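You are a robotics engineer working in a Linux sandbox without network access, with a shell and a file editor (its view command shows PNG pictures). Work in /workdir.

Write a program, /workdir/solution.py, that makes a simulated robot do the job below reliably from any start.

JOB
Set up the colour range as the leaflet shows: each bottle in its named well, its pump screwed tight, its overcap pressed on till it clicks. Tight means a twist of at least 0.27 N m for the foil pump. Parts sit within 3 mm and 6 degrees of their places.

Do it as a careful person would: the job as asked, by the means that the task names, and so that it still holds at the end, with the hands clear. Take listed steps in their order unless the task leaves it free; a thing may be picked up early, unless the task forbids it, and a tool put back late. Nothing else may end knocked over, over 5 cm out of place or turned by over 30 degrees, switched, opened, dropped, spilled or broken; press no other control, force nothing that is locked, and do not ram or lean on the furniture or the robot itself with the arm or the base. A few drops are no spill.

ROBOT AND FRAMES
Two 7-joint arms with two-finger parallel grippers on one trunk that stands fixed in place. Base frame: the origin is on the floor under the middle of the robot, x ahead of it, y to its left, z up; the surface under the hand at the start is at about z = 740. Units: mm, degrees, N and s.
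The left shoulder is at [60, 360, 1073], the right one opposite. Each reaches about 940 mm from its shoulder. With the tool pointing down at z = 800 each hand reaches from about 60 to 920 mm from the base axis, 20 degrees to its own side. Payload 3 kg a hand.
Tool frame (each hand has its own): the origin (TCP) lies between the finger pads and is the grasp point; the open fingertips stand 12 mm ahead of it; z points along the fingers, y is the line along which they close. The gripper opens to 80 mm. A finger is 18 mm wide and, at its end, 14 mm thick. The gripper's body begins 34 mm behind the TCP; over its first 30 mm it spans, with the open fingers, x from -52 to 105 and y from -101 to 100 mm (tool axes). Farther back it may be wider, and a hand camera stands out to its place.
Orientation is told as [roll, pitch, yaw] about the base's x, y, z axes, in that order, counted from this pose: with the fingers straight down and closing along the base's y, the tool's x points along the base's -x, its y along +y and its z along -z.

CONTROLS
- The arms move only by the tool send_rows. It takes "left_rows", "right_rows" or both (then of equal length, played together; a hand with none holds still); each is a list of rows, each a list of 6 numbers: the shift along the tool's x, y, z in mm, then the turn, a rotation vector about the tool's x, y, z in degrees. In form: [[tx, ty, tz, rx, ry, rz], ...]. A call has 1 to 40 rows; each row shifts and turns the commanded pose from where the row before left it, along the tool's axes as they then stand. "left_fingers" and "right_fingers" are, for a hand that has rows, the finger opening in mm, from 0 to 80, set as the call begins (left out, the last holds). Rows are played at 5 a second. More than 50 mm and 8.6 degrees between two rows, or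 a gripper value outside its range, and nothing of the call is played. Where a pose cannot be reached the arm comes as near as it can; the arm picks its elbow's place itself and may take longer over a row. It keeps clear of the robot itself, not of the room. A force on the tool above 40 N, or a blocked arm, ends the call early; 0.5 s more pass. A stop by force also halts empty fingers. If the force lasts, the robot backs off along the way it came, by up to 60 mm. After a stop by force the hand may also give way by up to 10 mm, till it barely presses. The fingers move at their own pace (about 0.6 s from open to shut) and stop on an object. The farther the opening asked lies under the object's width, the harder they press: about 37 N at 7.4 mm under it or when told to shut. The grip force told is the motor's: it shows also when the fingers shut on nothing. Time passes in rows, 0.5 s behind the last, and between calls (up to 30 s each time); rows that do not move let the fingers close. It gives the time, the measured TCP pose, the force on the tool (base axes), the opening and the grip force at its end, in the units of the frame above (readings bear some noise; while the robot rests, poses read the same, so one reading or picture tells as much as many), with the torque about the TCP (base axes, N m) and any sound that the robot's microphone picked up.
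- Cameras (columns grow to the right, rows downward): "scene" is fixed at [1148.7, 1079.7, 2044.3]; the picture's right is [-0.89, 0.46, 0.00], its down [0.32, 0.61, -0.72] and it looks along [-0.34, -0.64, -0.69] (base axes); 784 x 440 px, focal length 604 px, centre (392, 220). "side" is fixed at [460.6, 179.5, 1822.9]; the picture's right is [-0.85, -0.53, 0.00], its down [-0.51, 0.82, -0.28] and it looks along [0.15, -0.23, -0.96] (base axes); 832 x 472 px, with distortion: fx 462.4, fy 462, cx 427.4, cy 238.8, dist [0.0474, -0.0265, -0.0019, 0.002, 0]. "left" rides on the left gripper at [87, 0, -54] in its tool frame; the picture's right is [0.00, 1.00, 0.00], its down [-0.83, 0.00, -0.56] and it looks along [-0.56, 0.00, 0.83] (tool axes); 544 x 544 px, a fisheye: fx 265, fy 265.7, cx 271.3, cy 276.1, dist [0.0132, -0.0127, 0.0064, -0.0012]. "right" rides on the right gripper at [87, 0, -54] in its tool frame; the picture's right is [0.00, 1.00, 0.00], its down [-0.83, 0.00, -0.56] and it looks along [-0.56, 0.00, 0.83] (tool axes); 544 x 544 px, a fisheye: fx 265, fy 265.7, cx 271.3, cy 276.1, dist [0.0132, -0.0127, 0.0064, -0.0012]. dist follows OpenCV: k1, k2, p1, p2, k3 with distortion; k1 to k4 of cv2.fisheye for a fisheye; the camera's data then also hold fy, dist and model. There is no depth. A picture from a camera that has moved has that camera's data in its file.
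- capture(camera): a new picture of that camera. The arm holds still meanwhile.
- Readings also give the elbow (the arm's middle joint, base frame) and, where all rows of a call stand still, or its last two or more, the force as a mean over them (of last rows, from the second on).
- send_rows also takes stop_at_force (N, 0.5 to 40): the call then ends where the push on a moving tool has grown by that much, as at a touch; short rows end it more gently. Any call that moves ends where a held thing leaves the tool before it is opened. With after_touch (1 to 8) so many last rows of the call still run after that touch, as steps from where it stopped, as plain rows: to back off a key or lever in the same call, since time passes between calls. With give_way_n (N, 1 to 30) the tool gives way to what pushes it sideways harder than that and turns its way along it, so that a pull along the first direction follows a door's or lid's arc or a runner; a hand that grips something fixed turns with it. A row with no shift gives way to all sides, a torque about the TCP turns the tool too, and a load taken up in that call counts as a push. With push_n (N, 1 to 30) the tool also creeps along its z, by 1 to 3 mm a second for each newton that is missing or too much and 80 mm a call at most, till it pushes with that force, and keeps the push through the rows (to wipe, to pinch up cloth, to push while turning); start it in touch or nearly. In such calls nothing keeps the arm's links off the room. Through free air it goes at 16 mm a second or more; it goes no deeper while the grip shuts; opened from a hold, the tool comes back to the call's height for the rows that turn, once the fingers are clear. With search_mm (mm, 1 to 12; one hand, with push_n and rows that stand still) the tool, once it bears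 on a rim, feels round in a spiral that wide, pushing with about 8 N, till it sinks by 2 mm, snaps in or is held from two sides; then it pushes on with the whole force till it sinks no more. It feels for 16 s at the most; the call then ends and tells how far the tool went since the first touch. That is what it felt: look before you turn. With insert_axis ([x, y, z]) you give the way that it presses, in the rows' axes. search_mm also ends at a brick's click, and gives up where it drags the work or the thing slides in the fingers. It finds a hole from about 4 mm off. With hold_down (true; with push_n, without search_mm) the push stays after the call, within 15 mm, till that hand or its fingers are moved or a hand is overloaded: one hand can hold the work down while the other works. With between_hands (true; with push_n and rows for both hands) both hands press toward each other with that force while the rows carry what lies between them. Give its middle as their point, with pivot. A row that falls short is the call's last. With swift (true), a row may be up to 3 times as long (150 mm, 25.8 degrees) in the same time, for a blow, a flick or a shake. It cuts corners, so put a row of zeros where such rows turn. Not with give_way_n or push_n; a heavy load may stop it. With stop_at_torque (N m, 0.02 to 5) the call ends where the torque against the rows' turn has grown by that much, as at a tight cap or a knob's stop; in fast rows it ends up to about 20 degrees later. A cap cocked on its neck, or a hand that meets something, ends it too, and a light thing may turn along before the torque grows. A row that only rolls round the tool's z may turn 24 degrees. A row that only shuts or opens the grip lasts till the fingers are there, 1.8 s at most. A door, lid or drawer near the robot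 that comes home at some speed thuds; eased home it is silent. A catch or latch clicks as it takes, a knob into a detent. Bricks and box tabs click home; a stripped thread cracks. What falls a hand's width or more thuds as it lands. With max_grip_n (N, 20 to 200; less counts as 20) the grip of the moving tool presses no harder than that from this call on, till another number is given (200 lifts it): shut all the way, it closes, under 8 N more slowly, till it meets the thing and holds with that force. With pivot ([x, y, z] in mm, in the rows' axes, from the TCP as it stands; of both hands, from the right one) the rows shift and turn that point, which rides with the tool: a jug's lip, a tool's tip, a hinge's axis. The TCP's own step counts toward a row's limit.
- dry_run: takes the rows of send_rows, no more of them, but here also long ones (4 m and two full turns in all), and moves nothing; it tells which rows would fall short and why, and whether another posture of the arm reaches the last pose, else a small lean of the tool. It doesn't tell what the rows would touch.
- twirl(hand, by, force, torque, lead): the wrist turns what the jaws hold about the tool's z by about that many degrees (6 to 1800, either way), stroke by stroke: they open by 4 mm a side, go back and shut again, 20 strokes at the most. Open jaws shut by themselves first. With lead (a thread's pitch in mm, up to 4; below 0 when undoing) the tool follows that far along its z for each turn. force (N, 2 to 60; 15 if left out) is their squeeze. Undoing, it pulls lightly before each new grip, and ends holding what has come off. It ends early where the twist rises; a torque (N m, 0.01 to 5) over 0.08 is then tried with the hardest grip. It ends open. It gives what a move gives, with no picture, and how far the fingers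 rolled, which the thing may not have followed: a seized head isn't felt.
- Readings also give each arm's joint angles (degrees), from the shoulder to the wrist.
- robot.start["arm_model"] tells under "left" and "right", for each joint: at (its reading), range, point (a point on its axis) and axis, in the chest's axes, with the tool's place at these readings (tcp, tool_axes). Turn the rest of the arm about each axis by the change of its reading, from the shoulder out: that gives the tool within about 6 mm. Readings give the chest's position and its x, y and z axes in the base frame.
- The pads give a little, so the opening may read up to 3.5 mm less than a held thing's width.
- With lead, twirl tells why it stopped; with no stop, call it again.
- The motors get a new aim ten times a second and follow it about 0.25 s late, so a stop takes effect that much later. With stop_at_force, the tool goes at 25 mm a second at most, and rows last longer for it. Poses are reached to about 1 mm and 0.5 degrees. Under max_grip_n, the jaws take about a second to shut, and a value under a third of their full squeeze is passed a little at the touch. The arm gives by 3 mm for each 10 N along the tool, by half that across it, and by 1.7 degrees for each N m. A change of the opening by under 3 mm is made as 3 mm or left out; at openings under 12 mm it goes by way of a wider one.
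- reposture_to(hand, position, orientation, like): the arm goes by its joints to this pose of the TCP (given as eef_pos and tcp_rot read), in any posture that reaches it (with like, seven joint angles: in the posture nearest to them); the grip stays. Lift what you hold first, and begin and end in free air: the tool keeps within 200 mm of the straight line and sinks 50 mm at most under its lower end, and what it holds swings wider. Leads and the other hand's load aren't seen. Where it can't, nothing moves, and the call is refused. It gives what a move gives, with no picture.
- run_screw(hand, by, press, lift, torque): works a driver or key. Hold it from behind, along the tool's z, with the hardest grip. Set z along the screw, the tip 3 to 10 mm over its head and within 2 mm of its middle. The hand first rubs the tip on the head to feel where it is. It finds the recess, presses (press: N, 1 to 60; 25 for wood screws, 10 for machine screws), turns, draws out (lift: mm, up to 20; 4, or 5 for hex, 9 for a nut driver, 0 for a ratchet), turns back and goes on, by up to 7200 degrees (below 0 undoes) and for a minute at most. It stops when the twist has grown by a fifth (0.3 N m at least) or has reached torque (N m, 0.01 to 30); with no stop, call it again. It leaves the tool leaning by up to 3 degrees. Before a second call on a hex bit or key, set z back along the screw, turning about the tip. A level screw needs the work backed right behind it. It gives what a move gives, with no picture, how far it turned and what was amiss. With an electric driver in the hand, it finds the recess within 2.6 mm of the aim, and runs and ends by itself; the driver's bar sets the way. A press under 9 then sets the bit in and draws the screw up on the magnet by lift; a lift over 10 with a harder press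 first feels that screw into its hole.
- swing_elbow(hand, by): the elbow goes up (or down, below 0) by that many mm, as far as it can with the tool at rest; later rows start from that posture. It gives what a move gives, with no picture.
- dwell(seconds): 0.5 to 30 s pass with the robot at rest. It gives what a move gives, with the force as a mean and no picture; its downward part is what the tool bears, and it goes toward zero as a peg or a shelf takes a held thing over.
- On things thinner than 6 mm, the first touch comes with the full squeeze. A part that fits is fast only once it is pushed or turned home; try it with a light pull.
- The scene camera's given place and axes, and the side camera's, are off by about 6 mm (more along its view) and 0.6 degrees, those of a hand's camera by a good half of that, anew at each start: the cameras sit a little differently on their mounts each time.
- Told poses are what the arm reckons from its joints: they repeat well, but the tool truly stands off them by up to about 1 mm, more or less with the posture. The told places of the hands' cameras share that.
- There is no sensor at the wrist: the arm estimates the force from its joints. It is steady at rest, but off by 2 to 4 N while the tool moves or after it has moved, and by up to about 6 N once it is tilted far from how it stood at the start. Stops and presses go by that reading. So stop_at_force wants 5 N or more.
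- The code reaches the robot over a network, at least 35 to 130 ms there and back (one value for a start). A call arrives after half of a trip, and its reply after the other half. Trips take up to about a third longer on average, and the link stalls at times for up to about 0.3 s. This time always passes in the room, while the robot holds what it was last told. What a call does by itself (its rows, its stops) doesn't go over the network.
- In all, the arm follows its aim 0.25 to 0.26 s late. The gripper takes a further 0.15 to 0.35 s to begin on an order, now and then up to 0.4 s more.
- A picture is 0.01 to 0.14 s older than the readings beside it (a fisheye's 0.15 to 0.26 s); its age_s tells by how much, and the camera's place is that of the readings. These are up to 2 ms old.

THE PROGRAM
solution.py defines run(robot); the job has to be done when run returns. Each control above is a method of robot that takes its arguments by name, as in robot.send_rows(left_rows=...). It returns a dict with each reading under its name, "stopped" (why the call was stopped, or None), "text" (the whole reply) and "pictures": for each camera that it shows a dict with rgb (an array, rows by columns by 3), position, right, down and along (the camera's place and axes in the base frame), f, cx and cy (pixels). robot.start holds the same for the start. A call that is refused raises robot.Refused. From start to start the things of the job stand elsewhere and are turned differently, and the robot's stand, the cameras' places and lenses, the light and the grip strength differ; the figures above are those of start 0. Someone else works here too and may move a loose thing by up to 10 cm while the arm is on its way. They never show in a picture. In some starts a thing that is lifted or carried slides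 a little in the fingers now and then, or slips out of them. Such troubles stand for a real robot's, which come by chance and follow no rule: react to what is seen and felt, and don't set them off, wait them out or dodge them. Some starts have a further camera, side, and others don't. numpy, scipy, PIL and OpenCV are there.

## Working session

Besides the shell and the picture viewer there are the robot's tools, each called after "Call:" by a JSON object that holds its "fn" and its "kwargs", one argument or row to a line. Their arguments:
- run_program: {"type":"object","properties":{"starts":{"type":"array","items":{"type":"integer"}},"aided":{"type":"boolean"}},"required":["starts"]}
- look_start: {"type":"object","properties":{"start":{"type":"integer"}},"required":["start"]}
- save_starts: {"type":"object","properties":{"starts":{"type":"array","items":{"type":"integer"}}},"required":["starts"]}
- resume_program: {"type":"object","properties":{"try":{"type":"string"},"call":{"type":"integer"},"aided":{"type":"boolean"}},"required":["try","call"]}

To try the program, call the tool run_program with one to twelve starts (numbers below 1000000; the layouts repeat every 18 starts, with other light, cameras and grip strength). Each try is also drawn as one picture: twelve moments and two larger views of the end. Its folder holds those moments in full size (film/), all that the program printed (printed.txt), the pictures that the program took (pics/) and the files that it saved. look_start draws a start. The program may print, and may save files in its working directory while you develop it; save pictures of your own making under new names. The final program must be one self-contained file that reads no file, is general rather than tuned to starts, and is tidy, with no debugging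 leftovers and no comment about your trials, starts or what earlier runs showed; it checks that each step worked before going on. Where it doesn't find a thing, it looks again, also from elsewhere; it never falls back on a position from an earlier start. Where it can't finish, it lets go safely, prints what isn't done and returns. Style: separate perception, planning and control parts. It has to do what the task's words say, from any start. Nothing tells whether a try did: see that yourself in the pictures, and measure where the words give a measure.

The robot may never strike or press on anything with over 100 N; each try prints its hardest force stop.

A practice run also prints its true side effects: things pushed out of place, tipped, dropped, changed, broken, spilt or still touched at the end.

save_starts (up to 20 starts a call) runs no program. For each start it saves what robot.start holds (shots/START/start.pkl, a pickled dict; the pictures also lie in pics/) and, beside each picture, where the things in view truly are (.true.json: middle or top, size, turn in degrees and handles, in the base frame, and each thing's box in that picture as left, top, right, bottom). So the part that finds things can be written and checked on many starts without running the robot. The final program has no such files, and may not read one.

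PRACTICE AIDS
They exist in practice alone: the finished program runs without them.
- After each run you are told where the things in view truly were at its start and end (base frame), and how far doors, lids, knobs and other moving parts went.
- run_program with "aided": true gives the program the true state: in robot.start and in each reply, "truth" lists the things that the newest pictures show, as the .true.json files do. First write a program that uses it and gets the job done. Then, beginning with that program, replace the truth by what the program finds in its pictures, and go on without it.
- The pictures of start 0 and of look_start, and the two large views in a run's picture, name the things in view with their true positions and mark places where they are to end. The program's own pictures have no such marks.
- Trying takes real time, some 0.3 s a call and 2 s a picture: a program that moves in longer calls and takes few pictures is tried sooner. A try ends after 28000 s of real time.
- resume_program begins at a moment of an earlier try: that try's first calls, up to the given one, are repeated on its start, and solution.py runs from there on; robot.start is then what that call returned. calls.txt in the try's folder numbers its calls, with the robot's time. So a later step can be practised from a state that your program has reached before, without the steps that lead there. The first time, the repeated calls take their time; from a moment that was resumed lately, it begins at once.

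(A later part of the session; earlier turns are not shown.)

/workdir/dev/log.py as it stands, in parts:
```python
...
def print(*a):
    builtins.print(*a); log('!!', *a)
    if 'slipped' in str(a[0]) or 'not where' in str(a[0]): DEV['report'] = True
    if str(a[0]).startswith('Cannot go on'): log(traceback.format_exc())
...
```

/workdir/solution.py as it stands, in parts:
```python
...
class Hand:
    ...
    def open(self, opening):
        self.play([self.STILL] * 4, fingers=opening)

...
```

View /workdir/v/leaflets.png

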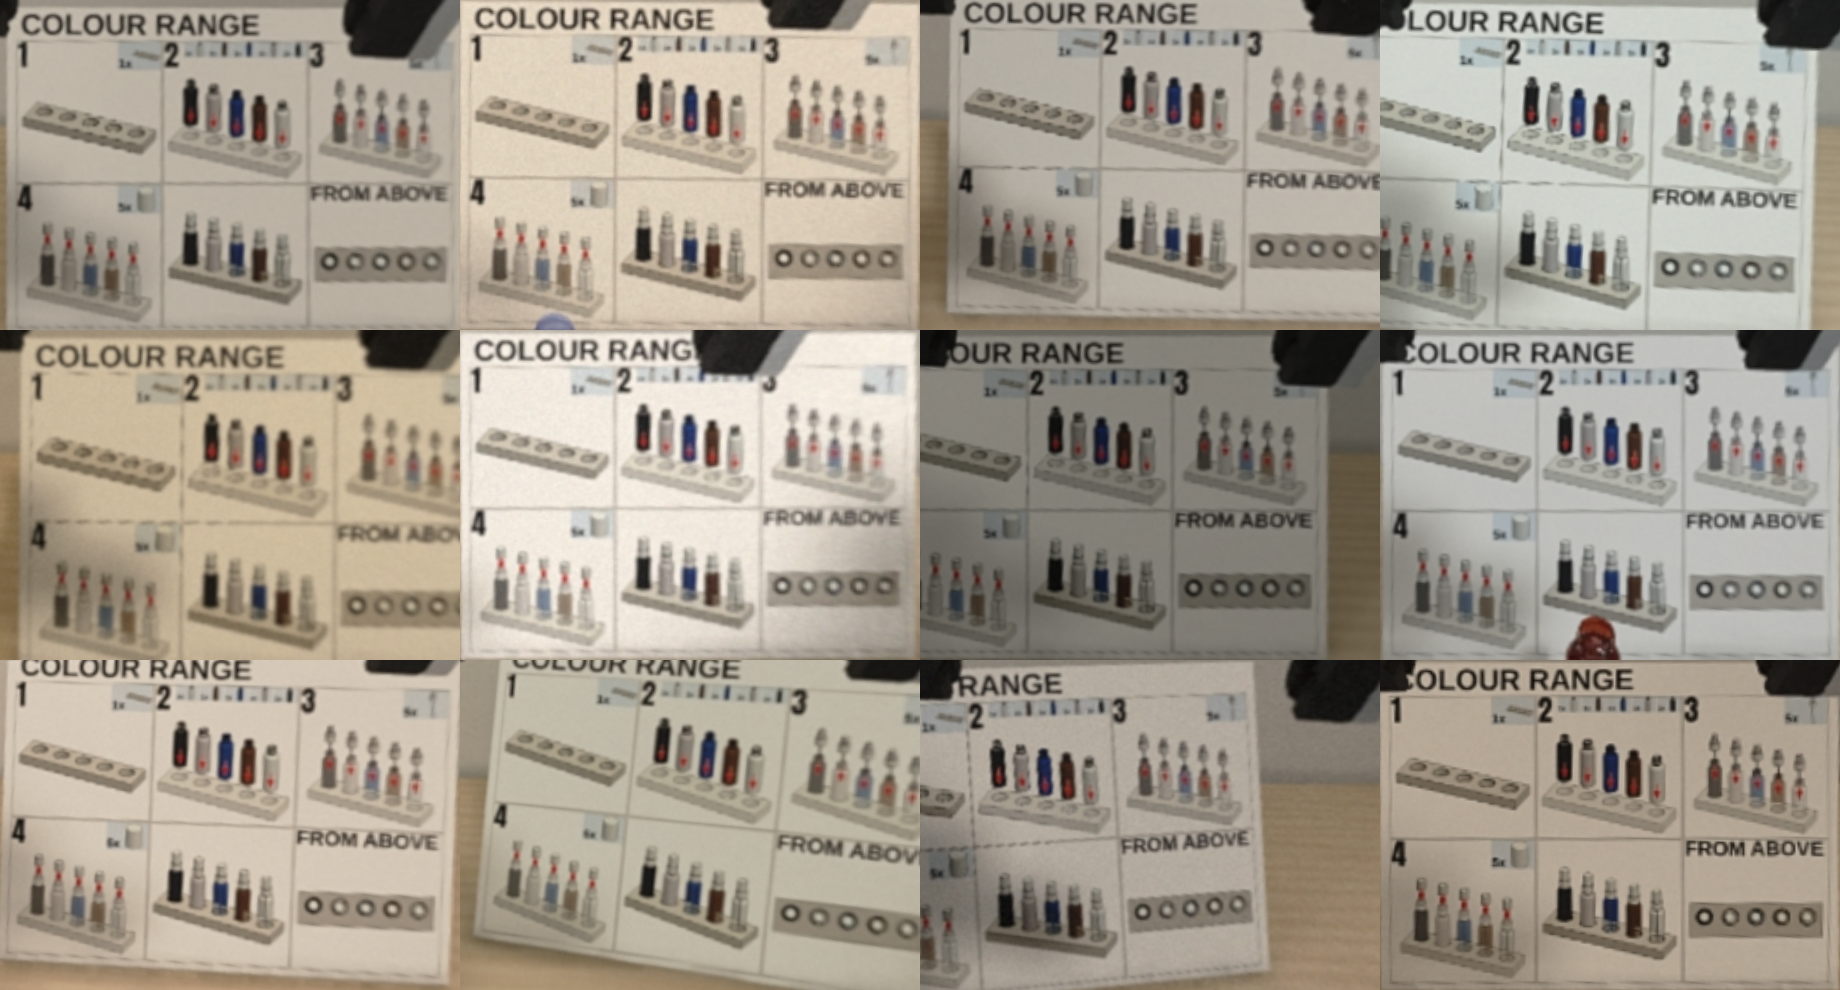

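```bash
cd /workdir && grep -h "   station" runs/04*/log.txt | grep -c "leaflet None"; grep -h "   station" runs/04*/log.txt | wc -l; md5sum solution.py
```

```text
0
20
f0350aa8b2b86419c5d0968b991bc701  solution.py
```

Call:
{"fn": "run_program", "kwargs": {
  "starts": [1032,1033,1034,1035,1036,1037,1038,1039,1040,1041,1042,1043]
}}

```text
start 1032: the program ran to its end; ended at 1396 s after 981 calls; force stops 0; side effects: none; picture: runs/047_start1032/film.png
truly, at the start (base frame, mm): display bottle middle [808.0, 220.0, 812.0], turned -35.0 degrees; display bottle middle [511.0, 307.0, 812.0], turned -9.0 degrees; display bottle middle [688.0, 244.0, 812.0], turned -45.0 degrees; display bottle middle [569.0, 241.0, 812.0], turned 156.0 degrees; display bottle middle [790.0, 77.0, 812.0], turned -113.0 degrees; foil pump middle [587.0, -276.0, 829.0], turned -90.0 degrees; pump overcap middle [622.0, 272.0, 761.0], turned -156.0 degrees; foil pump middle [587.0, -326.0, 829.0], turned -90.0 degrees; pump overcap middle [514.0, 171.0, 761.0], turned -116.0 degrees; foil pump middle [587.0, -376.0, 829.0], turned -90.0 degrees; pump overcap middle [658.0, 182.0, 761.0], turned 151.0 degrees; foil pump middle [587.0, -426.0, 829.0], turned -90.0 degrees; pump overcap middle [588.0, -3.0, 761.0], turned 15.0 degrees; foil pump middle [587.0, -476.0, 829.0], turned -90.0 degrees; pump overcap middle [616.0, -94.0, 761.0], turned -163.0 degrees; first foil pump head middle [587.0, -276.0, 901.0], slid to -0.0 (shut 0.0, open 5.0)
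truly, at the end (base frame, mm): display bottle middle [706.0, 49.0, 820.0], turned -161.0 degrees; display bottle middle [707.0, -15.0, 820.0], turned -132.0 degrees; display bottle middle [707.0, -78.0, 820.0], turned -152.0 degrees; display bottle middle [707.0, -143.0, 820.0], turned 26.0 degrees; display bottle middle [707.0, -207.0, 820.0], turned 148.0 degrees; foil pump middle [706.0, 49.0, 831.0], turned 37.0 degrees; pump overcap middle [706.0, 49.0, 901.0], turned 105.0 degrees; foil pump middle [707.0, -15.0, 831.0], turned 117.0 degrees; pump overcap middle [707.0, -15.0, 901.0], turned -165.0 degrees; foil pump middle [707.0, -207.0, 831.0], turned -88.0 degrees; pump overcap middle [707.0, -143.0, 901.0], turned -180.0 degrees; foil pump middle [707.0, -78.0, 831.0], turned -7.0 degrees; pump overcap middle [707.0, -78.0, 901.0], turned -179.0 degrees; foil pump middle [707.0, -143.0, 831.0], turned 21.0 degrees; pump overcap middle [707.0, -207.0, 901.0], turned -75.0 degrees
truly, parts that move: first foil pump head slides from 0 (shut) to 5 (open) mm: -0 at the start, -0 to -0 on the way, -0 at the end; third foil pump head slides from 0 (shut) to 5 (open) mm: -0 at the start, -0 to -0 on the way, -0 at the end; fourth foil pump head slides from 0 (shut) to 5 (open) mm: -0 at the start, -0 to -0 on the way, -0 at the end; second foil pump head slides from 0 (shut) to 5 (open) mm: -0 at the start, -0 to -0 on the way, -0 at the end; fifth foil pump head slides from 0 (shut) to 5 (open) mm: -0 at the start, -0 to -0 on the way, -0 at the end
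The colour range is set up.

start 1033: the program ran to its end; ended at 1604 s after 1113 calls; force stops 1, the hardest at 44 N; side effects: none; picture: runs/047_start1033/film.png
truly, at the start (base frame, mm): display bottle middle [478.0, 131.0, 812.0], turned -11.0 degrees; display bottle middle [699.0, 346.0, 812.0], turned -84.0 degrees; display bottle middle [504.0, 276.0, 812.0], turned 12.0 degrees; display bottle middle [481.0, 68.0, 812.0], turned -154.0 degrees; display bottle middle [547.0, 397.0, 812.0], turned 66.0 degrees; foil pump middle [487.0, -226.0, 829.0], turned -90.0 degrees; pump overcap middle [425.0, 87.0, 761.0], turned 25.0 degrees; foil pump middle [487.0, -276.0, 829.0], turned -90.0 degrees; pump overcap middle [691.0, 135.0, 761.0], turned -172.0 degrees; foil pump middle [487.0, -326.0, 829.0], turned -90.0 degrees; pump overcap middle [645.0, 197.0, 761.0], turned -85.0 degrees; foil pump middle [487.0, -376.0, 829.0], turned -90.0 degrees; pump overcap middle [447.0, 9.0, 761.0], turned -64.0 degrees; foil pump middle [487.0, -426.0, 829.0], turned -90.0 degrees; pump overcap middle [474.0, -117.0, 761.0], turned 27.0 degrees; second foil pump head middle [487.0, -276.0, 901.0], slid to -0.0 (shut 0.0, open 5.0)
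truly, at the end (base frame, mm): display bottle middle [607.0, 98.0, 820.0], turned -122.0 degrees; display bottle middle [607.0, 34.0, 820.0], turned 136.0 degrees; display bottle middle [606.0, -30.0, 820.0], turned -102.0 degrees; display bottle middle [605.0, -95.0, 820.0], turned 84.0 degrees; display bottle middle [606.0, -157.0, 820.0], turned -134.0 degrees; foil pump middle [607.0, 98.0, 831.0], turned -76.0 degrees; pump overcap middle [607.0, 34.0, 901.0], turned 90.0 degrees; foil pump middle [607.0, 34.0, 831.0], turned -36.0 degrees; pump overcap middle [605.0, -95.0, 901.0], turned -166.0 degrees; foil pump middle [606.0, -30.0, 831.0], turned -38.0 degrees; pump overcap middle [607.0, 98.0, 901.0], turned 105.0 degrees; foil pump middle [606.0, -157.0, 831.0], turned -168.0 degrees; pump overcap middle [606.0, -30.0, 901.0], turned -59.0 degrees; foil pump middle [605.0, -95.0, 831.0], turned -76.0 degrees; pump overcap middle [606.0, -157.0, 901.0], turned 2.0 degrees; pump hanger middle [487.0, -326.0, 808.0], turned -90.0 degrees
truly, parts that move: second foil pump head slides from 0 (shut) to 5 (open) mm: -0 at the start, -0 to -0 on the way, -0 at the end; first foil pump head slides from 0 (shut) to 5 (open) mm: -0 at the start, -0 to -0 on the way, -0 at the end; third foil pump head slides from 0 (shut) to 5 (open) mm: -0 at the start, -0 to -0 on the way, -0 at the end; fifth foil pump head slides from 0 (shut) to 5 (open) mm: -0 at the start, -0 to -0 on the way, -0 at the end; fourth foil pump head slides from 0 (shut) to 5 (open) mm: -0 at the start, -0 to -0 on the way, -0 at the end
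the overcap is not where it was; trying anew
The colour range is set up.

start 1034: the program ran to its end; ended at 1631 s after 1164 calls; force stops 0; side effects: none; picture: runs/047_start1034/film.png
truly, at the start (base frame, mm): display bottle middle [460.0, 188.0, 812.0], turned -165.0 degrees; display bottle middle [689.0, 338.0, 812.0], turned 135.0 degrees; display bottle middle [669.0, 234.0, 812.0], turned -140.0 degrees; display bottle middle [451.0, 457.0, 812.0], turned 45.0 degrees; display bottle middle [500.0, 94.0, 812.0], turned 38.0 degrees; foil pump middle [487.0, -176.0, 829.0], turned -90.0 degrees; pump overcap middle [433.0, 264.0, 761.0], turned -161.0 degrees; foil pump middle [487.0, -226.0, 829.0], turned -90.0 degrees; pump overcap middle [589.0, 350.0, 761.0], turned -92.0 degrees; foil pump middle [487.0, -276.0, 829.0], turned -90.0 degrees; pump overcap middle [484.0, -3.0, 761.0], turned -74.0 degrees; foil pump middle [487.0, -326.0, 829.0], turned -90.0 degrees; pump overcap middle [681.0, 179.0, 761.0], turned -146.0 degrees; foil pump middle [487.0, -376.0, 829.0], turned -90.0 degrees; pump overcap middle [674.0, 15.0, 761.0], turned -168.0 degrees; first foil pump head middle [487.0, -176.0, 901.0], slid to -0.0 (shut 0.0, open 5.0)
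truly, at the end (base frame, mm): display bottle middle [607.0, 148.0, 820.0], turned 59.0 degrees; display bottle middle [606.0, 84.0, 820.0], turned -11.0 degrees; display bottle middle [607.0, 21.0, 820.0], turned 108.0 degrees; display bottle middle [606.0, -43.0, 820.0], turned -85.0 degrees; display bottle middle [606.0, -107.0, 820.0], turned -114.0 degrees; foil pump middle [607.0, 148.0, 831.0], turned 21.0 degrees; pump overcap middle [606.0, 84.0, 901.0], turned 105.0 degrees; foil pump middle [606.0, 84.0, 831.0], turned 5.0 degrees; pump overcap middle [607.0, 21.0, 901.0], turned -166.0 degrees; foil pump middle [607.0, 21.0, 831.0], turned -79.0 degrees; pump overcap middle [606.0, -107.0, 901.0], turned -86.0 degrees; foil pump middle [606.0, -43.0, 831.0], turned -46.0 degrees; pump overcap middle [607.0, 148.0, 901.0], turned 137.0 degrees; foil pump middle [606.0, -107.0, 831.0], turned 138.0 degrees; pump overcap middle [606.0, -43.0, 901.0], turned -165.0 degrees; pump hanger middle [487.0, -276.0, 808.0], turned -90.0 degrees
truly, parts that move: first foil pump head slides from 0 (shut) to 5 (open) mm: -0 at the start, -0 to -0 on the way, -0 at the end; third foil pump head slides from 0 (shut) to 5 (open) mm: -0 at the start, -0 to -0 on the way, -0 at the end; fifth foil pump head slides from 0 (shut) to 5 (open) mm: -0 at the start, -0 to -0 on the way, -0 at the end; fourth foil pump head slides from 0 (shut) to 5 (open) mm: -0 at the start, -0 to -0 on the way, -0 at the end; second foil pump head slides from 0 (shut) to 5 (open) mm: -0 at the start, -0 to -0 on the way, -0 at the end
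the left arm did not get through: None; doing without that view
the overcap is not where it was; trying anew
The colour range is set up.

start 1035: the program ran to its end; ended at 1507 s after 1034 calls; force stops 0; side effects: none; picture: runs/047_start1035/film.png
truly, at the start (base frame, mm): display bottle middle [478.0, 291.0, 812.0], turned 105.0 degrees; display bottle middle [554.0, -74.0, 812.0], turned 94.0 degrees; display bottle middle [488.0, 190.0, 812.0], turned 27.0 degrees; display bottle middle [667.0, 239.0, 812.0], turned 47.0 degrees; display bottle middle [558.0, 161.0, 812.0], turned -59.0 degrees; foil pump middle [537.0, -326.0, 829.0], turned -90.0 degrees; pump overcap middle [716.0, 52.0, 761.0], turned 154.0 degrees; foil pump middle [537.0, -376.0, 829.0], turned -90.0 degrees; pump overcap middle [489.0, -52.0, 761.0], turned 9.0 degrees; foil pump middle [537.0, -426.0, 829.0], turned -90.0 degrees; pump overcap middle [644.0, 159.0, 761.0], turned 104.0 degrees; foil pump middle [537.0, -476.0, 829.0], turned -90.0 degrees; pump overcap middle [518.0, -203.0, 761.0], turned -167.0 degrees; foil pump middle [537.0, -526.0, 829.0], turned -90.0 degrees; pump overcap middle [532.0, 89.0, 761.0], turned -147.0 degrees; first foil pump head middle [537.0, -326.0, 901.0], slid to -0.0 (shut 0.0, open 5.0)
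truly, at the end (base frame, mm): display bottle middle [655.0, -1.0, 820.0], turned -49.0 degrees; display bottle middle [655.0, -65.0, 820.0], turned -25.0 degrees; display bottle middle [656.0, -129.0, 820.0], turned -23.0 degrees; display bottle middle [656.0, -193.0, 820.0], turned -63.0 degrees; display bottle middle [655.0, -257.0, 820.0], turned 117.0 degrees; foil pump middle [655.0, -1.0, 831.0], turned 3.0 degrees; pump overcap middle [655.0, -1.0, 901.0], turned 60.0 degrees; foil pump middle [655.0, -257.0, 831.0], turned -129.0 degrees; pump overcap middle [655.0, -65.0, 901.0], turned 151.0 degrees; foil pump middle [655.0, -65.0, 831.0], turned 46.0 degrees; pump overcap middle [656.0, -193.0, 901.0], turned -104.0 degrees; foil pump middle [656.0, -129.0, 831.0], turned 127.0 degrees; pump overcap middle [655.0, -257.0, 901.0], turned -85.0 degrees; foil pump middle [656.0, -193.0, 831.0], turned 10.0 degrees; pump overcap middle [656.0, -129.0, 901.0], turned -165.0 degrees; pump hanger middle [537.0, -426.0, 808.0], turned -90.0 degrees
truly, parts that move: first foil pump head slides from 0 (shut) to 5 (open) mm: -0 at the start, -0 to -0 on the way, -0 at the end; third foil pump head slides from 0 (shut) to 5 (open) mm: -0 at the start, -0 to -0 on the way, -0 at the end; fourth foil pump head slides from 0 (shut) to 5 (open) mm: -0 at the start, -0 to -0 on the way, -0 at the end; fifth foil pump head slides from 0 (shut) to 5 (open) mm: -0 at the start, -0 to -0 on the way, -0 at the end; second foil pump head slides from 0 (shut) to 5 (open) mm: -0 at the start, -0 to -0 on the way, -0 at the end
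The colour range is set up.

start 1036: the program ran to its end; ended at 1513 s after 1063 calls; force stops 0; side effects: none; picture: runs/047_start1036/film.png
truly, at the start (base frame, mm): display bottle middle [549.0, 85.0, 812.0], turned -104.0 degrees; display bottle middle [655.0, 293.0, 812.0], turned -36.0 degrees; display bottle middle [698.0, 183.0, 812.0], turned -168.0 degrees; display bottle middle [722.0, 46.0, 812.0], turned 2.0 degrees; display bottle middle [695.0, 424.0, 759.0], turned -10.0 degrees; foil pump middle [537.0, -276.0, 829.0], turned -90.0 degrees; pump overcap middle [695.0, 133.0, 761.0], turned -115.0 degrees; foil pump middle [537.0, -326.0, 829.0], turned -90.0 degrees; pump overcap middle [464.0, 125.0, 761.0], turned 75.0 degrees; foil pump middle [537.0, -376.0, 829.0], turned -90.0 degrees; pump overcap middle [505.0, -44.0, 761.0], turned 78.0 degrees; foil pump middle [537.0, -426.0, 829.0], turned -90.0 degrees; pump overcap middle [503.0, 169.0, 761.0], turned -105.0 degrees; foil pump middle [537.0, -476.0, 829.0], turned -90.0 degrees; pump overcap middle [566.0, -171.0, 761.0], turned 56.0 degrees; first foil pump head middle [537.0, -276.0, 901.0], slid to -0.0 (shut 0.0, open 5.0)
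truly, at the end (base frame, mm): display bottle middle [656.0, 49.0, 820.0], turned 156.0 degrees; display bottle middle [656.0, -14.0, 820.0], turned -169.0 degrees; display bottle middle [656.0, -80.0, 820.0], turned 106.0 degrees; display bottle middle [656.0, -143.0, 820.0], turned -127.0 degrees; display bottle middle [657.0, -207.0, 820.0], turned 102.0 degrees; foil pump middle [656.0, 49.0, 831.0], turned 68.0 degrees; pump overcap middle [656.0, -80.0, 901.0], turned 180.0 degrees; foil pump middle [656.0, -14.0, 831.0], turned -53.0 degrees; pump overcap middle [656.0, 49.0, 901.0], turned 76.0 degrees; foil pump middle [657.0, -207.0, 831.0], turned -173.0 degrees; pump overcap middle [656.0, -143.0, 901.0], turned -180.0 degrees; foil pump middle [656.0, -80.0, 831.0], turned 103.0 degrees; pump overcap middle [656.0, -14.0, 901.0], turned 105.0 degrees; foil pump middle [656.0, -143.0, 831.0], turned 7.0 degrees; pump overcap middle [657.0, -207.0, 901.0], turned -180.0 degrees; pump hanger middle [537.0, -376.0, 808.0], turned -90.0 degrees
truly, parts that move: first foil pump head slides from 0 (shut) to 5 (open) mm: -0 at the start, -0 to -0 on the way, -0 at the end; third foil pump head slides from 0 (shut) to 5 (open) mm: -0 at the start, -0 to -0 on the way, -0 at the end; fourth foil pump head slides from 0 (shut) to 5 (open) mm: -0 at the start, -0 to -0 on the way, -0 at the end; fifth foil pump head slides from 0 (shut) to 5 (open) mm: -0 at the start, -0 to -0 on the way, -0 at the end; second foil pump head slides from 0 (shut) to 5 (open) mm: -0 at the start, -0 to -0 on the way, -0 at the end
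The colour range is set up.

start 1037: the program ran to its end; ended at 1659 s after 1161 calls; force stops 0; side effects: none; picture: runs/047_start1037/film.png
truly, at the start (base frame, mm): display bottle middle [677.0, 139.0, 812.0], turned 94.0 degrees; display bottle middle [488.0, -54.0, 812.0], turned 160.0 degrees; display bottle middle [459.0, 473.0, 758.0], turned 180.0 degrees; display bottle middle [691.0, 360.0, 812.0], turned 70.0 degrees; display bottle middle [619.0, 369.0, 812.0], turned -11.0 degrees; foil pump middle [487.0, -226.0, 829.0], turned -90.0 degrees; pump overcap middle [556.0, 268.0, 761.0], turned -90.0 degrees; foil pump middle [487.0, -276.0, 829.0], turned -90.0 degrees; pump overcap middle [431.0, 311.0, 761.0], turned 103.0 degrees; foil pump middle [487.0, -326.0, 829.0], turned -90.0 degrees; pump overcap middle [595.0, 241.0, 761.0], turned -42.0 degrees; foil pump middle [487.0, -376.0, 829.0], turned -90.0 degrees; pump overcap middle [412.0, 173.0, 761.0], turned -174.0 degrees; foil pump middle [487.0, -426.0, 829.0], turned -90.0 degrees; pump overcap middle [408.0, -97.0, 761.0], turned 123.0 degrees; first foil pump head middle [487.0, -226.0, 901.0], slid to -0.0 (shut 0.0, open 5.0)
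truly, at the end (base frame, mm): display bottle middle [605.0, 99.0, 820.0], turned -26.0 degrees; display bottle middle [606.0, 34.0, 820.0], turned 87.0 degrees; display bottle middle [606.0, -29.0, 820.0], turned 50.0 degrees; display bottle middle [606.0, -93.0, 820.0], turned -97.0 degrees; display bottle middle [606.0, -158.0, 820.0], turned -136.0 degrees; foil pump middle [605.0, 99.0, 831.0], turned -71.0 degrees; pump overcap middle [606.0, -158.0, 901.0], turned -131.0 degrees; foil pump middle [606.0, 34.0, 831.0], turned -87.0 degrees; pump overcap middle [606.0, 34.0, 901.0], turned -60.0 degrees; foil pump middle [606.0, -29.0, 831.0], turned 23.0 degrees; pump overcap middle [606.0, -93.0, 901.0], turned -90.0 degrees; foil pump middle [606.0, -158.0, 831.0], turned 69.0 degrees; pump overcap middle [605.0, 99.0, 901.0], turned 120.0 degrees; foil pump middle [606.0, -93.0, 831.0], turned 122.0 degrees; pump overcap middle [606.0, -29.0, 901.0], turned -60.0 degrees; pump hanger middle [487.0, -326.0, 808.0], turned -90.0 degrees
truly, parts that move: first foil pump head slides from 0 (shut) to 5 (open) mm: -0 at the start, -0 to -0 on the way, -0 at the end; third foil pump head slides from 0 (shut) to 5 (open) mm: -0 at the start, -0 to -0 on the way, -0 at the end; fifth foil pump head slides from 0 (shut) to 5 (open) mm: -0 at the start, -0 to -0 on the way, -0 at the end; second foil pump head slides from 0 (shut) to 5 (open) mm: -0 at the start, -0 to -0 on the way, -0 at the end; fourth foil pump head slides from 0 (shut) to 5 (open) mm: -0 at the start, -0 to -0 on the way, -0 at the end
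the overcap slipped out of the right hand; trying anew
The colour range is set up.

start 1038: the program ran to its end; ended at 1393 s after 981 calls; force stops 0; side effects: none; picture: runs/047_start1038/film.png
truly, at the start (base frame, mm): display bottle middle [484.0, 229.0, 812.0], turned 62.0 degrees; display bottle middle [748.0, 363.0, 812.0], turned -67.0 degrees; display bottle middle [512.0, 78.0, 812.0], turned 73.0 degrees; display bottle middle [475.0, 395.0, 812.0], turned 149.0 degrees; display bottle middle [551.0, 409.0, 812.0], turned -137.0 degrees; foil pump middle [537.0, -226.0, 829.0], turned -90.0 degrees; pump overcap middle [451.0, 132.0, 761.0], turned -122.0 degrees; foil pump middle [537.0, -276.0, 829.0], turned -90.0 degrees; pump overcap middle [681.0, 313.0, 761.0], turned -109.0 degrees; foil pump middle [537.0, -326.0, 829.0], turned -90.0 degrees; pump overcap middle [686.0, 356.0, 761.0], turned 74.0 degrees; foil pump middle [537.0, -376.0, 829.0], turned -90.0 degrees; pump overcap middle [502.0, -81.0, 761.0], turned 65.0 degrees; foil pump middle [537.0, -426.0, 829.0], turned -90.0 degrees; pump overcap middle [526.0, 155.0, 761.0], turned -56.0 degrees; first foil pump head middle [537.0, -226.0, 901.0], slid to -0.0 (shut 0.0, open 5.0)
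truly, at the end (base frame, mm): display bottle middle [657.0, 99.0, 820.0], turned -64.0 degrees; display bottle middle [657.0, 35.0, 820.0], turned 173.0 degrees; display bottle middle [657.0, -29.0, 820.0], turned -47.0 degrees; display bottle middle [656.0, -94.0, 820.0], turned -74.0 degrees; display bottle middle [657.0, -158.0, 820.0], turned 90.0 degrees; foil pump middle [657.0, 99.0, 831.0], turned -30.0 degrees; pump overcap middle [657.0, 99.0, 901.0], turned -60.0 degrees; foil pump middle [657.0, 35.0, 831.0], turned 51.0 degrees; pump overcap middle [657.0, -29.0, 901.0], turned -165.0 degrees; foil pump middle [657.0, -29.0, 831.0], turned -85.0 degrees; pump overcap middle [656.0, -94.0, 901.0], turned -180.0 degrees; foil pump middle [657.0, -158.0, 831.0], turned -170.0 degrees; pump overcap middle [657.0, -158.0, 901.0], turned -69.0 degrees; foil pump middle [656.0, -94.0, 831.0], turned 54.0 degrees; pump overcap middle [657.0, 35.0, 901.0], turned -59.0 degrees
truly, parts that move: first foil pump head slides from 0 (shut) to 5 (open) mm: -0 at the start, -0 to -0 on the way, -0 at the end; third foil pump head slides from 0 (shut) to 5 (open) mm: -0 at the start, -0 to -0 on the way, -0 at the end; fifth foil pump head slides from 0 (shut) to 5 (open) mm: -0 at the start, -0 to -0 on the way, -0 at the end; second foil pump head slides from 0 (shut) to 5 (open) mm: -0 at the start, -0 to -0 on the way, -0 at the end; fourth foil pump head slides from 0 (shut) to 5 (open) mm: -0 at the start, -0 to -0 on the way, -0 at the end
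The colour range is set up.

start 1039: the program ran to its end; ended at 1408 s after 986 calls; force stops 0; side effects: none; picture: runs/047_start1039/film.png
truly, at the start (base frame, mm): display bottle middle [622.0, 242.0, 812.0], turned 73.0 degrees; display bottle middle [533.0, 258.0, 812.0], turned -62.0 degrees; display bottle middle [678.0, -43.0, 812.0], turned -100.0 degrees; display bottle middle [685.0, 200.0, 812.0], turned 104.0 degrees; display bottle middle [539.0, 199.0, 812.0], turned 97.0 degrees; foil pump middle [487.0, -326.0, 829.0], turned -90.0 degrees; pump overcap middle [474.0, 288.0, 761.0], turned 152.0 degrees; foil pump middle [487.0, -376.0, 829.0], turned -90.0 degrees; pump overcap middle [689.0, 151.0, 761.0], turned -5.0 degrees; foil pump middle [487.0, -426.0, 829.0], turned -90.0 degrees; pump overcap middle [420.0, 48.0, 761.0], turned 0.0 degrees; foil pump middle [487.0, -476.0, 829.0], turned -90.0 degrees; pump overcap middle [582.0, 101.0, 761.0], turned 177.0 degrees; foil pump middle [487.0, -526.0, 829.0], turned -90.0 degrees; pump overcap middle [483.0, 0.0, 761.0], turned 127.0 degrees; first foil pump head middle [487.0, -326.0, 901.0], slid to -0.0 (shut 0.0, open 5.0)
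truly, at the end (base frame, mm): display bottle middle [606.0, -1.0, 820.0], turned -53.0 degrees; display bottle middle [607.0, -65.0, 820.0], turned 171.0 degrees; display bottle middle [606.0, -129.0, 820.0], turned 117.0 degrees; display bottle middle [606.0, -194.0, 820.0], turned -39.0 degrees; display bottle middle [607.0, -258.0, 820.0], turned -56.0 degrees; foil pump middle [606.0, -1.0, 831.0], turned -90.0 degrees; pump overcap middle [606.0, -1.0, 901.0], turned 90.0 degrees; foil pump middle [607.0, -258.0, 831.0], turned -54.0 degrees; pump overcap middle [607.0, -65.0, 901.0], turned -45.0 degrees; foil pump middle [607.0, -65.0, 831.0], turned -6.0 degrees; pump overcap middle [606.0, -129.0, 901.0], turned 0.0 degrees; foil pump middle [606.0, -129.0, 831.0], turned -12.0 degrees; pump overcap middle [607.0, -258.0, 901.0], turned -165.0 degrees; foil pump middle [606.0, -194.0, 831.0], turned -6.0 degrees; pump overcap middle [606.0, -194.0, 901.0], turned -104.0 degrees; pump hanger middle [487.0, -426.0, 808.0], turned -90.0 degrees
truly, parts that move: first foil pump head slides from 0 (shut) to 5 (open) mm: -0 at the start, -0 to -0 on the way, -0 at the end; third foil pump head slides from 0 (shut) to 5 (open) mm: -0 at the start, -0 to -0 on the way, -0 at the end; fourth foil pump head slides from 0 (shut) to 5 (open) mm: -0 at the start, -0 to -0 on the way, -0 at the end; fifth foil pump head slides from 0 (shut) to 5 (open) mm: -0 at the start, -0 to -0 on the way, -0 at the end; second foil pump head slides from 0 (shut) to 5 (open) mm: -0 at the start, -0 to -0 on the way, -0 at the end
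The colour range is set up.

start 1040: the program ran to its end; ended at 1630 s after 1201 calls; force stops 3, the hardest at 40 N; side effects: none; picture: runs/047_start1040/film.png
truly, at the start (base frame, mm): display bottle middle [516.0, 98.0, 812.0], turned 141.0 degrees; display bottle middle [475.0, 393.0, 812.0], turned 168.0 degrees; display bottle middle [430.0, -9.0, 812.0], turned 15.0 degrees; display bottle middle [572.0, 216.0, 812.0], turned 14.0 degrees; display bottle middle [776.0, 260.0, 759.0], turned 98.0 degrees; foil pump middle [487.0, -226.0, 829.0], turned -90.0 degrees; pump overcap middle [425.0, 406.0, 761.0], turned 139.0 degrees; foil pump middle [487.0, -276.0, 829.0], turned -90.0 degrees; pump overcap middle [412.0, 309.0, 761.0], turned 177.0 degrees; foil pump middle [487.0, -326.0, 829.0], turned -90.0 degrees; pump overcap middle [434.0, 86.0, 761.0], turned 1.0 degrees; foil pump middle [487.0, -376.0, 829.0], turned -90.0 degrees; pump overcap middle [684.0, 319.0, 761.0], turned 81.0 degrees; foil pump middle [487.0, -426.0, 829.0], turned -90.0 degrees; pump overcap middle [671.0, 32.0, 761.0], turned -57.0 degrees; first foil pump head middle [487.0, -226.0, 901.0], slid to -0.0 (shut 0.0, open 5.0)
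truly, at the end (base frame, mm): display bottle middle [607.0, 98.0, 820.0], turned -20.0 degrees; display bottle middle [606.0, 35.0, 820.0], turned -44.0 degrees; display bottle middle [607.0, -30.0, 820.0], turned -108.0 degrees; display bottle middle [606.0, -95.0, 820.0], turned -90.0 degrees; display bottle middle [605.0, -158.0, 820.0], turned -103.0 degrees; foil pump middle [607.0, 98.0, 831.0], turned -71.0 degrees; pump overcap middle [605.0, -158.0, 901.0], turned 60.0 degrees; foil pump middle [606.0, 35.0, 831.0], turned -81.0 degrees; pump overcap middle [607.0, -30.0, 901.0], turned -164.0 degrees; foil pump middle [607.0, -30.0, 831.0], turned 11.0 degrees; pump overcap middle [606.0, 35.0, 901.0], turned 153.0 degrees; foil pump middle [605.0, -158.0, 831.0], turned -6.0 degrees; pump overcap middle [607.0, 98.0, 901.0], turned 45.0 degrees; foil pump middle [606.0, -95.0, 831.0], turned -7.0 degrees; pump overcap middle [606.0, -95.0, 901.0], turned -165.0 degrees; pump hanger middle [487.0, -326.0, 808.0], turned -90.0 degrees
truly, parts that move: first foil pump head slides from 0 (shut) to 5 (open) mm: -0 at the start, -0 to -0 on the way, -0 at the end; third foil pump head slides from 0 (shut) to 5 (open) mm: -0 at the start, -0 to -0 on the way, -0 at the end; fifth foil pump head slides from 0 (shut) to 5 (open) mm: -0 at the start, -0 to -0 on the way, -0 at the end; second foil pump head slides from 0 (shut) to 5 (open) mm: -0 at the start, -0 to -0 on the way, -0 at the end; fourth foil pump head slides from 0 (shut) to 5 (open) mm: -0 at the start, -0 to -0 on the way, -0 at the end
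the overcap is not where it was; trying anew
The colour range is set up.

start 1041: the program ran to its end; ended at 1448 s after 1023 calls; force stops 1, the hardest at 40 N; side effects: none; picture: runs/047_start1041/film.png
truly, at the start (base frame, mm): display bottle middle [577.0, 183.0, 812.0], turned -116.0 degrees; display bottle middle [806.0, 297.0, 812.0], turned 8.0 degrees; display bottle middle [618.0, 29.0, 812.0], turned -73.0 degrees; display bottle middle [633.0, 364.0, 812.0], turned 170.0 degrees; display bottle middle [530.0, 73.0, 812.0], turned 51.0 degrees; foil pump middle [587.0, -226.0, 829.0], turned -90.0 degrees; pump overcap middle [501.0, 166.0, 761.0], turned -49.0 degrees; foil pump middle [587.0, -276.0, 829.0], turned -90.0 degrees; pump overcap middle [573.0, 366.0, 761.0], turned 108.0 degrees; foil pump middle [587.0, -326.0, 829.0], turned -90.0 degrees; pump overcap middle [503.0, 264.0, 761.0], turned -89.0 degrees; foil pump middle [587.0, -376.0, 829.0], turned -90.0 degrees; pump overcap middle [516.0, -135.0, 761.0], turned -88.0 degrees; foil pump middle [587.0, -426.0, 829.0], turned -90.0 degrees; pump overcap middle [509.0, 372.0, 761.0], turned -178.0 degrees; second foil pump head middle [587.0, -276.0, 901.0], slid to -0.0 (shut 0.0, open 5.0)
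truly, at the end (base frame, mm): display bottle middle [706.0, 99.0, 820.0], turned 136.0 degrees; display bottle middle [706.0, 36.0, 820.0], turned -124.0 degrees; display bottle middle [707.0, -29.0, 820.0], turned -168.0 degrees; display bottle middle [706.0, -94.0, 820.0], turned 67.0 degrees; display bottle middle [706.0, -157.0, 820.0], turned -172.0 degrees; foil pump middle [706.0, 99.0, 831.0], turned 43.0 degrees; pump overcap middle [707.0, -29.0, 901.0], turned -60.0 degrees; foil pump middle [706.0, 36.0, 831.0], turned 64.0 degrees; pump overcap middle [706.0, -157.0, 901.0], turned -180.0 degrees; foil pump middle [707.0, -29.0, 831.0], turned 67.0 degrees; pump overcap middle [706.0, -94.0, 901.0], turned -180.0 degrees; foil pump middle [706.0, -157.0, 831.0], turned -104.0 degrees; pump overcap middle [706.0, 36.0, 901.0], turned -60.0 degrees; foil pump middle [706.0, -94.0, 831.0], turned -12.0 degrees; pump overcap middle [706.0, 99.0, 901.0], turned 75.0 degrees
truly, parts that move: second foil pump head slides from 0 (shut) to 5 (open) mm: -0 at the start, -0 to -0 on the way, -0 at the end; first foil pump head slides from 0 (shut) to 5 (open) mm: -0 at the start, -0 to -0 on the way, -0 at the end; third foil pump head slides from 0 (shut) to 5 (open) mm: -0 at the start, -0 to -0 on the way, -0 at the end; fifth foil pump head slides from 0 (shut) to 5 (open) mm: -0 at the start, -0 to -0 on the way, -0 at the end; fourth foil pump head slides from 0 (shut) to 5 (open) mm: -0 at the start, -0 to -0 on the way, -0 at the end
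The colour range is set up.

start 1042: the program ran to its end; ended at 1615 s after 1121 calls; force stops 0; side effects: none; picture: runs/047_start1042/film.png
truly, at the start (base frame, mm): display bottle middle [545.0, -53.0, 812.0], turned 30.0 degrees; display bottle middle [487.0, 245.0, 812.0], turned -21.0 degrees; display bottle middle [516.0, 25.0, 812.0], turned 141.0 degrees; display bottle middle [621.0, 366.0, 812.0], turned 69.0 degrees; display bottle middle [824.0, 353.0, 758.0], turned -90.0 degrees; foil pump middle [537.0, -226.0, 829.0], turned -90.0 degrees; pump overcap middle [681.0, 163.0, 761.0], turned 27.0 degrees; foil pump middle [537.0, -276.0, 829.0], turned -90.0 degrees; pump overcap middle [850.0, 233.0, 752.0], turned 13.0 degrees; foil pump middle [537.0, -326.0, 829.0], turned -90.0 degrees; pump overcap middle [708.0, 357.0, 761.0], turned -14.0 degrees; foil pump middle [537.0, -376.0, 829.0], turned -90.0 degrees; pump overcap middle [521.0, 80.0, 761.0], turned 177.0 degrees; foil pump middle [537.0, -426.0, 829.0], turned -90.0 degrees; pump overcap middle [459.0, 401.0, 761.0], turned -19.0 degrees; second foil pump head middle [537.0, -276.0, 901.0], slid to -0.0 (shut 0.0, open 5.0)
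truly, at the end (base frame, mm): display bottle middle [656.0, 99.0, 820.0], turned -58.0 degrees; display bottle middle [656.0, 35.0, 820.0], turned -43.0 degrees; display bottle middle [656.0, -29.0, 820.0], turned 29.0 degrees; display bottle middle [656.0, -92.0, 820.0], turned -111.0 degrees; display bottle middle [656.0, -157.0, 820.0], turned 86.0 degrees; foil pump middle [656.0, 99.0, 831.0], turned -37.0 degrees; pump overcap middle [656.0, -157.0, 901.0], turned -60.0 degrees; foil pump middle [656.0, 35.0, 831.0], turned 93.0 degrees; pump overcap middle [656.0, 35.0, 901.0], turned 120.0 degrees; foil pump middle [656.0, -29.0, 831.0], turned -81.0 degrees; pump overcap middle [656.0, 99.0, 901.0], turned 75.0 degrees; foil pump middle [656.0, -157.0, 831.0], turned -76.0 degrees; pump overcap middle [656.0, -29.0, 901.0], turned -62.0 degrees; foil pump middle [656.0, -92.0, 831.0], turned 34.0 degrees; pump overcap middle [656.0, -92.0, 901.0], turned -46.0 degrees
truly, parts that move: second foil pump head slides from 0 (shut) to 5 (open) mm: -0 at the start, -0 to -0 on the way, -0 at the end; first foil pump head slides from 0 (shut) to 5 (open) mm: -0 at the start, -0 to -0 on the way, -0 at the end; third foil pump head slides from 0 (shut) to 5 (open) mm: -0 at the start, -0 to -0 on the way, -0 at the end; fifth foil pump head slides from 0 (shut) to 5 (open) mm: -0 at the start, -0 to -0 on the way, -0 at the end; fourth foil pump head slides from 0 (shut) to 5 (open) mm: -0 at the start, -0 to -0 on the way, -0 at the end
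The colour range is set up.

start 1043: the program ran to its end; ended at 1579 s after 1113 calls; force stops 6, the hardest at 44 N; side effects: none; picture: runs/047_start1043/film.png
truly, at the start (base frame, mm): display bottle middle [465.0, 83.0, 812.0], turned -112.0 degrees; display bottle middle [655.0, 185.0, 812.0], turned -18.0 degrees; display bottle middle [587.0, 202.0, 812.0], turned 146.0 degrees; display bottle middle [633.0, -3.0, 812.0], turned -142.0 degrees; display bottle middle [531.0, 128.0, 812.0], turned 92.0 degrees; foil pump middle [437.0, -326.0, 829.0], turned -90.0 degrees; pump overcap middle [613.0, 283.0, 761.0], turned 152.0 degrees; foil pump middle [437.0, -376.0, 829.0], turned -90.0 degrees; pump overcap middle [434.0, -78.0, 761.0], turned -164.0 degrees; foil pump middle [437.0, -426.0, 829.0], turned -90.0 degrees; pump overcap middle [604.0, 109.0, 761.0], turned -105.0 degrees; foil pump middle [437.0, -476.0, 829.0], turned -90.0 degrees; pump overcap middle [363.0, 218.0, 761.0], turned 161.0 degrees; foil pump middle [437.0, -526.0, 829.0], turned -90.0 degrees; pump overcap middle [452.0, -154.0, 761.0], turned -112.0 degrees; first foil pump head middle [437.0, -326.0, 901.0], slid to -0.0 (shut 0.0, open 5.0)
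truly, at the end (base frame, mm): display bottle middle [557.0, -2.0, 820.0], turned 121.0 degrees; display bottle middle [556.0, -65.0, 820.0], turned -180.0 degrees; display bottle middle [556.0, -129.0, 820.0], turned 16.0 degrees; display bottle middle [557.0, -194.0, 820.0], turned 77.0 degrees; display bottle middle [556.0, -258.0, 820.0], turned 167.0 degrees; foil pump middle [557.0, -2.0, 831.0], turned -104.0 degrees; pump overcap middle [557.0, -2.0, 901.0], turned 90.0 degrees; foil pump middle [556.0, -258.0, 831.0], turned -135.0 degrees; pump overcap middle [557.0, -194.0, 901.0], turned -180.0 degrees; foil pump middle [556.0, -65.0, 831.0], turned -113.0 degrees; pump overcap middle [556.0, -129.0, 901.0], turned -168.0 degrees; foil pump middle [556.0, -129.0, 831.0], turned -96.0 degrees; pump overcap middle [556.0, -65.0, 901.0], turned -59.0 degrees; foil pump middle [557.0, -194.0, 831.0], turned -22.0 degrees; pump overcap middle [556.0, -258.0, 901.0], turned -77.0 degrees; second foil pump head middle [556.0, -258.0, 903.0], slid to -0.0 (shut 0.0, open 5.0)
truly, parts that move: first foil pump head slides from 0 (shut) to 5 (open) mm: -0 at the start, -0 to -0 on the way, -0 at the end; third foil pump head slides from 0 (shut) to 5 (open) mm: -0 at the start, -0 to -0 on the way, -0 at the end; fourth foil pump head slides from 0 (shut) to 5 (open) mm: -0 at the start, -0 to -0 on the way, -0 at the end; fifth foil pump head slides from 0 (shut) to 5 (open) mm: -0 at the start, -0 to -0 on the way, -0 at the end; second foil pump head slides from 0 (shut) to 5 (open) mm: -0 at the start, -0 to -0 on the way, -0 at the end
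The colour range is set up.
```

```bash
cd /workdir && md5sum solution.py && wc -l solution.py && python -c "import ast;ast.parse(open('solution.py').read());print('parses')" && grep -nE "truth|open\(|pickle|imwrite|\.save\(" solution.py | head
```

```text
f0350aa8b2b86419c5d0968b991bc701  solution.py
2655 solution.py
parses
1097:def foot_is_open(cap, views):
1824:    def open(self, opening):
2176:            vote = foot_is_open(cap, views)
2261:        hand.open(max(FITS[part.shape].opening, hand.width + 12))
2348:            hand.open(fit.opening)
2412:        hand.open(grip.fit.opening)
2493:            hand.open(hand.width + 12)
```

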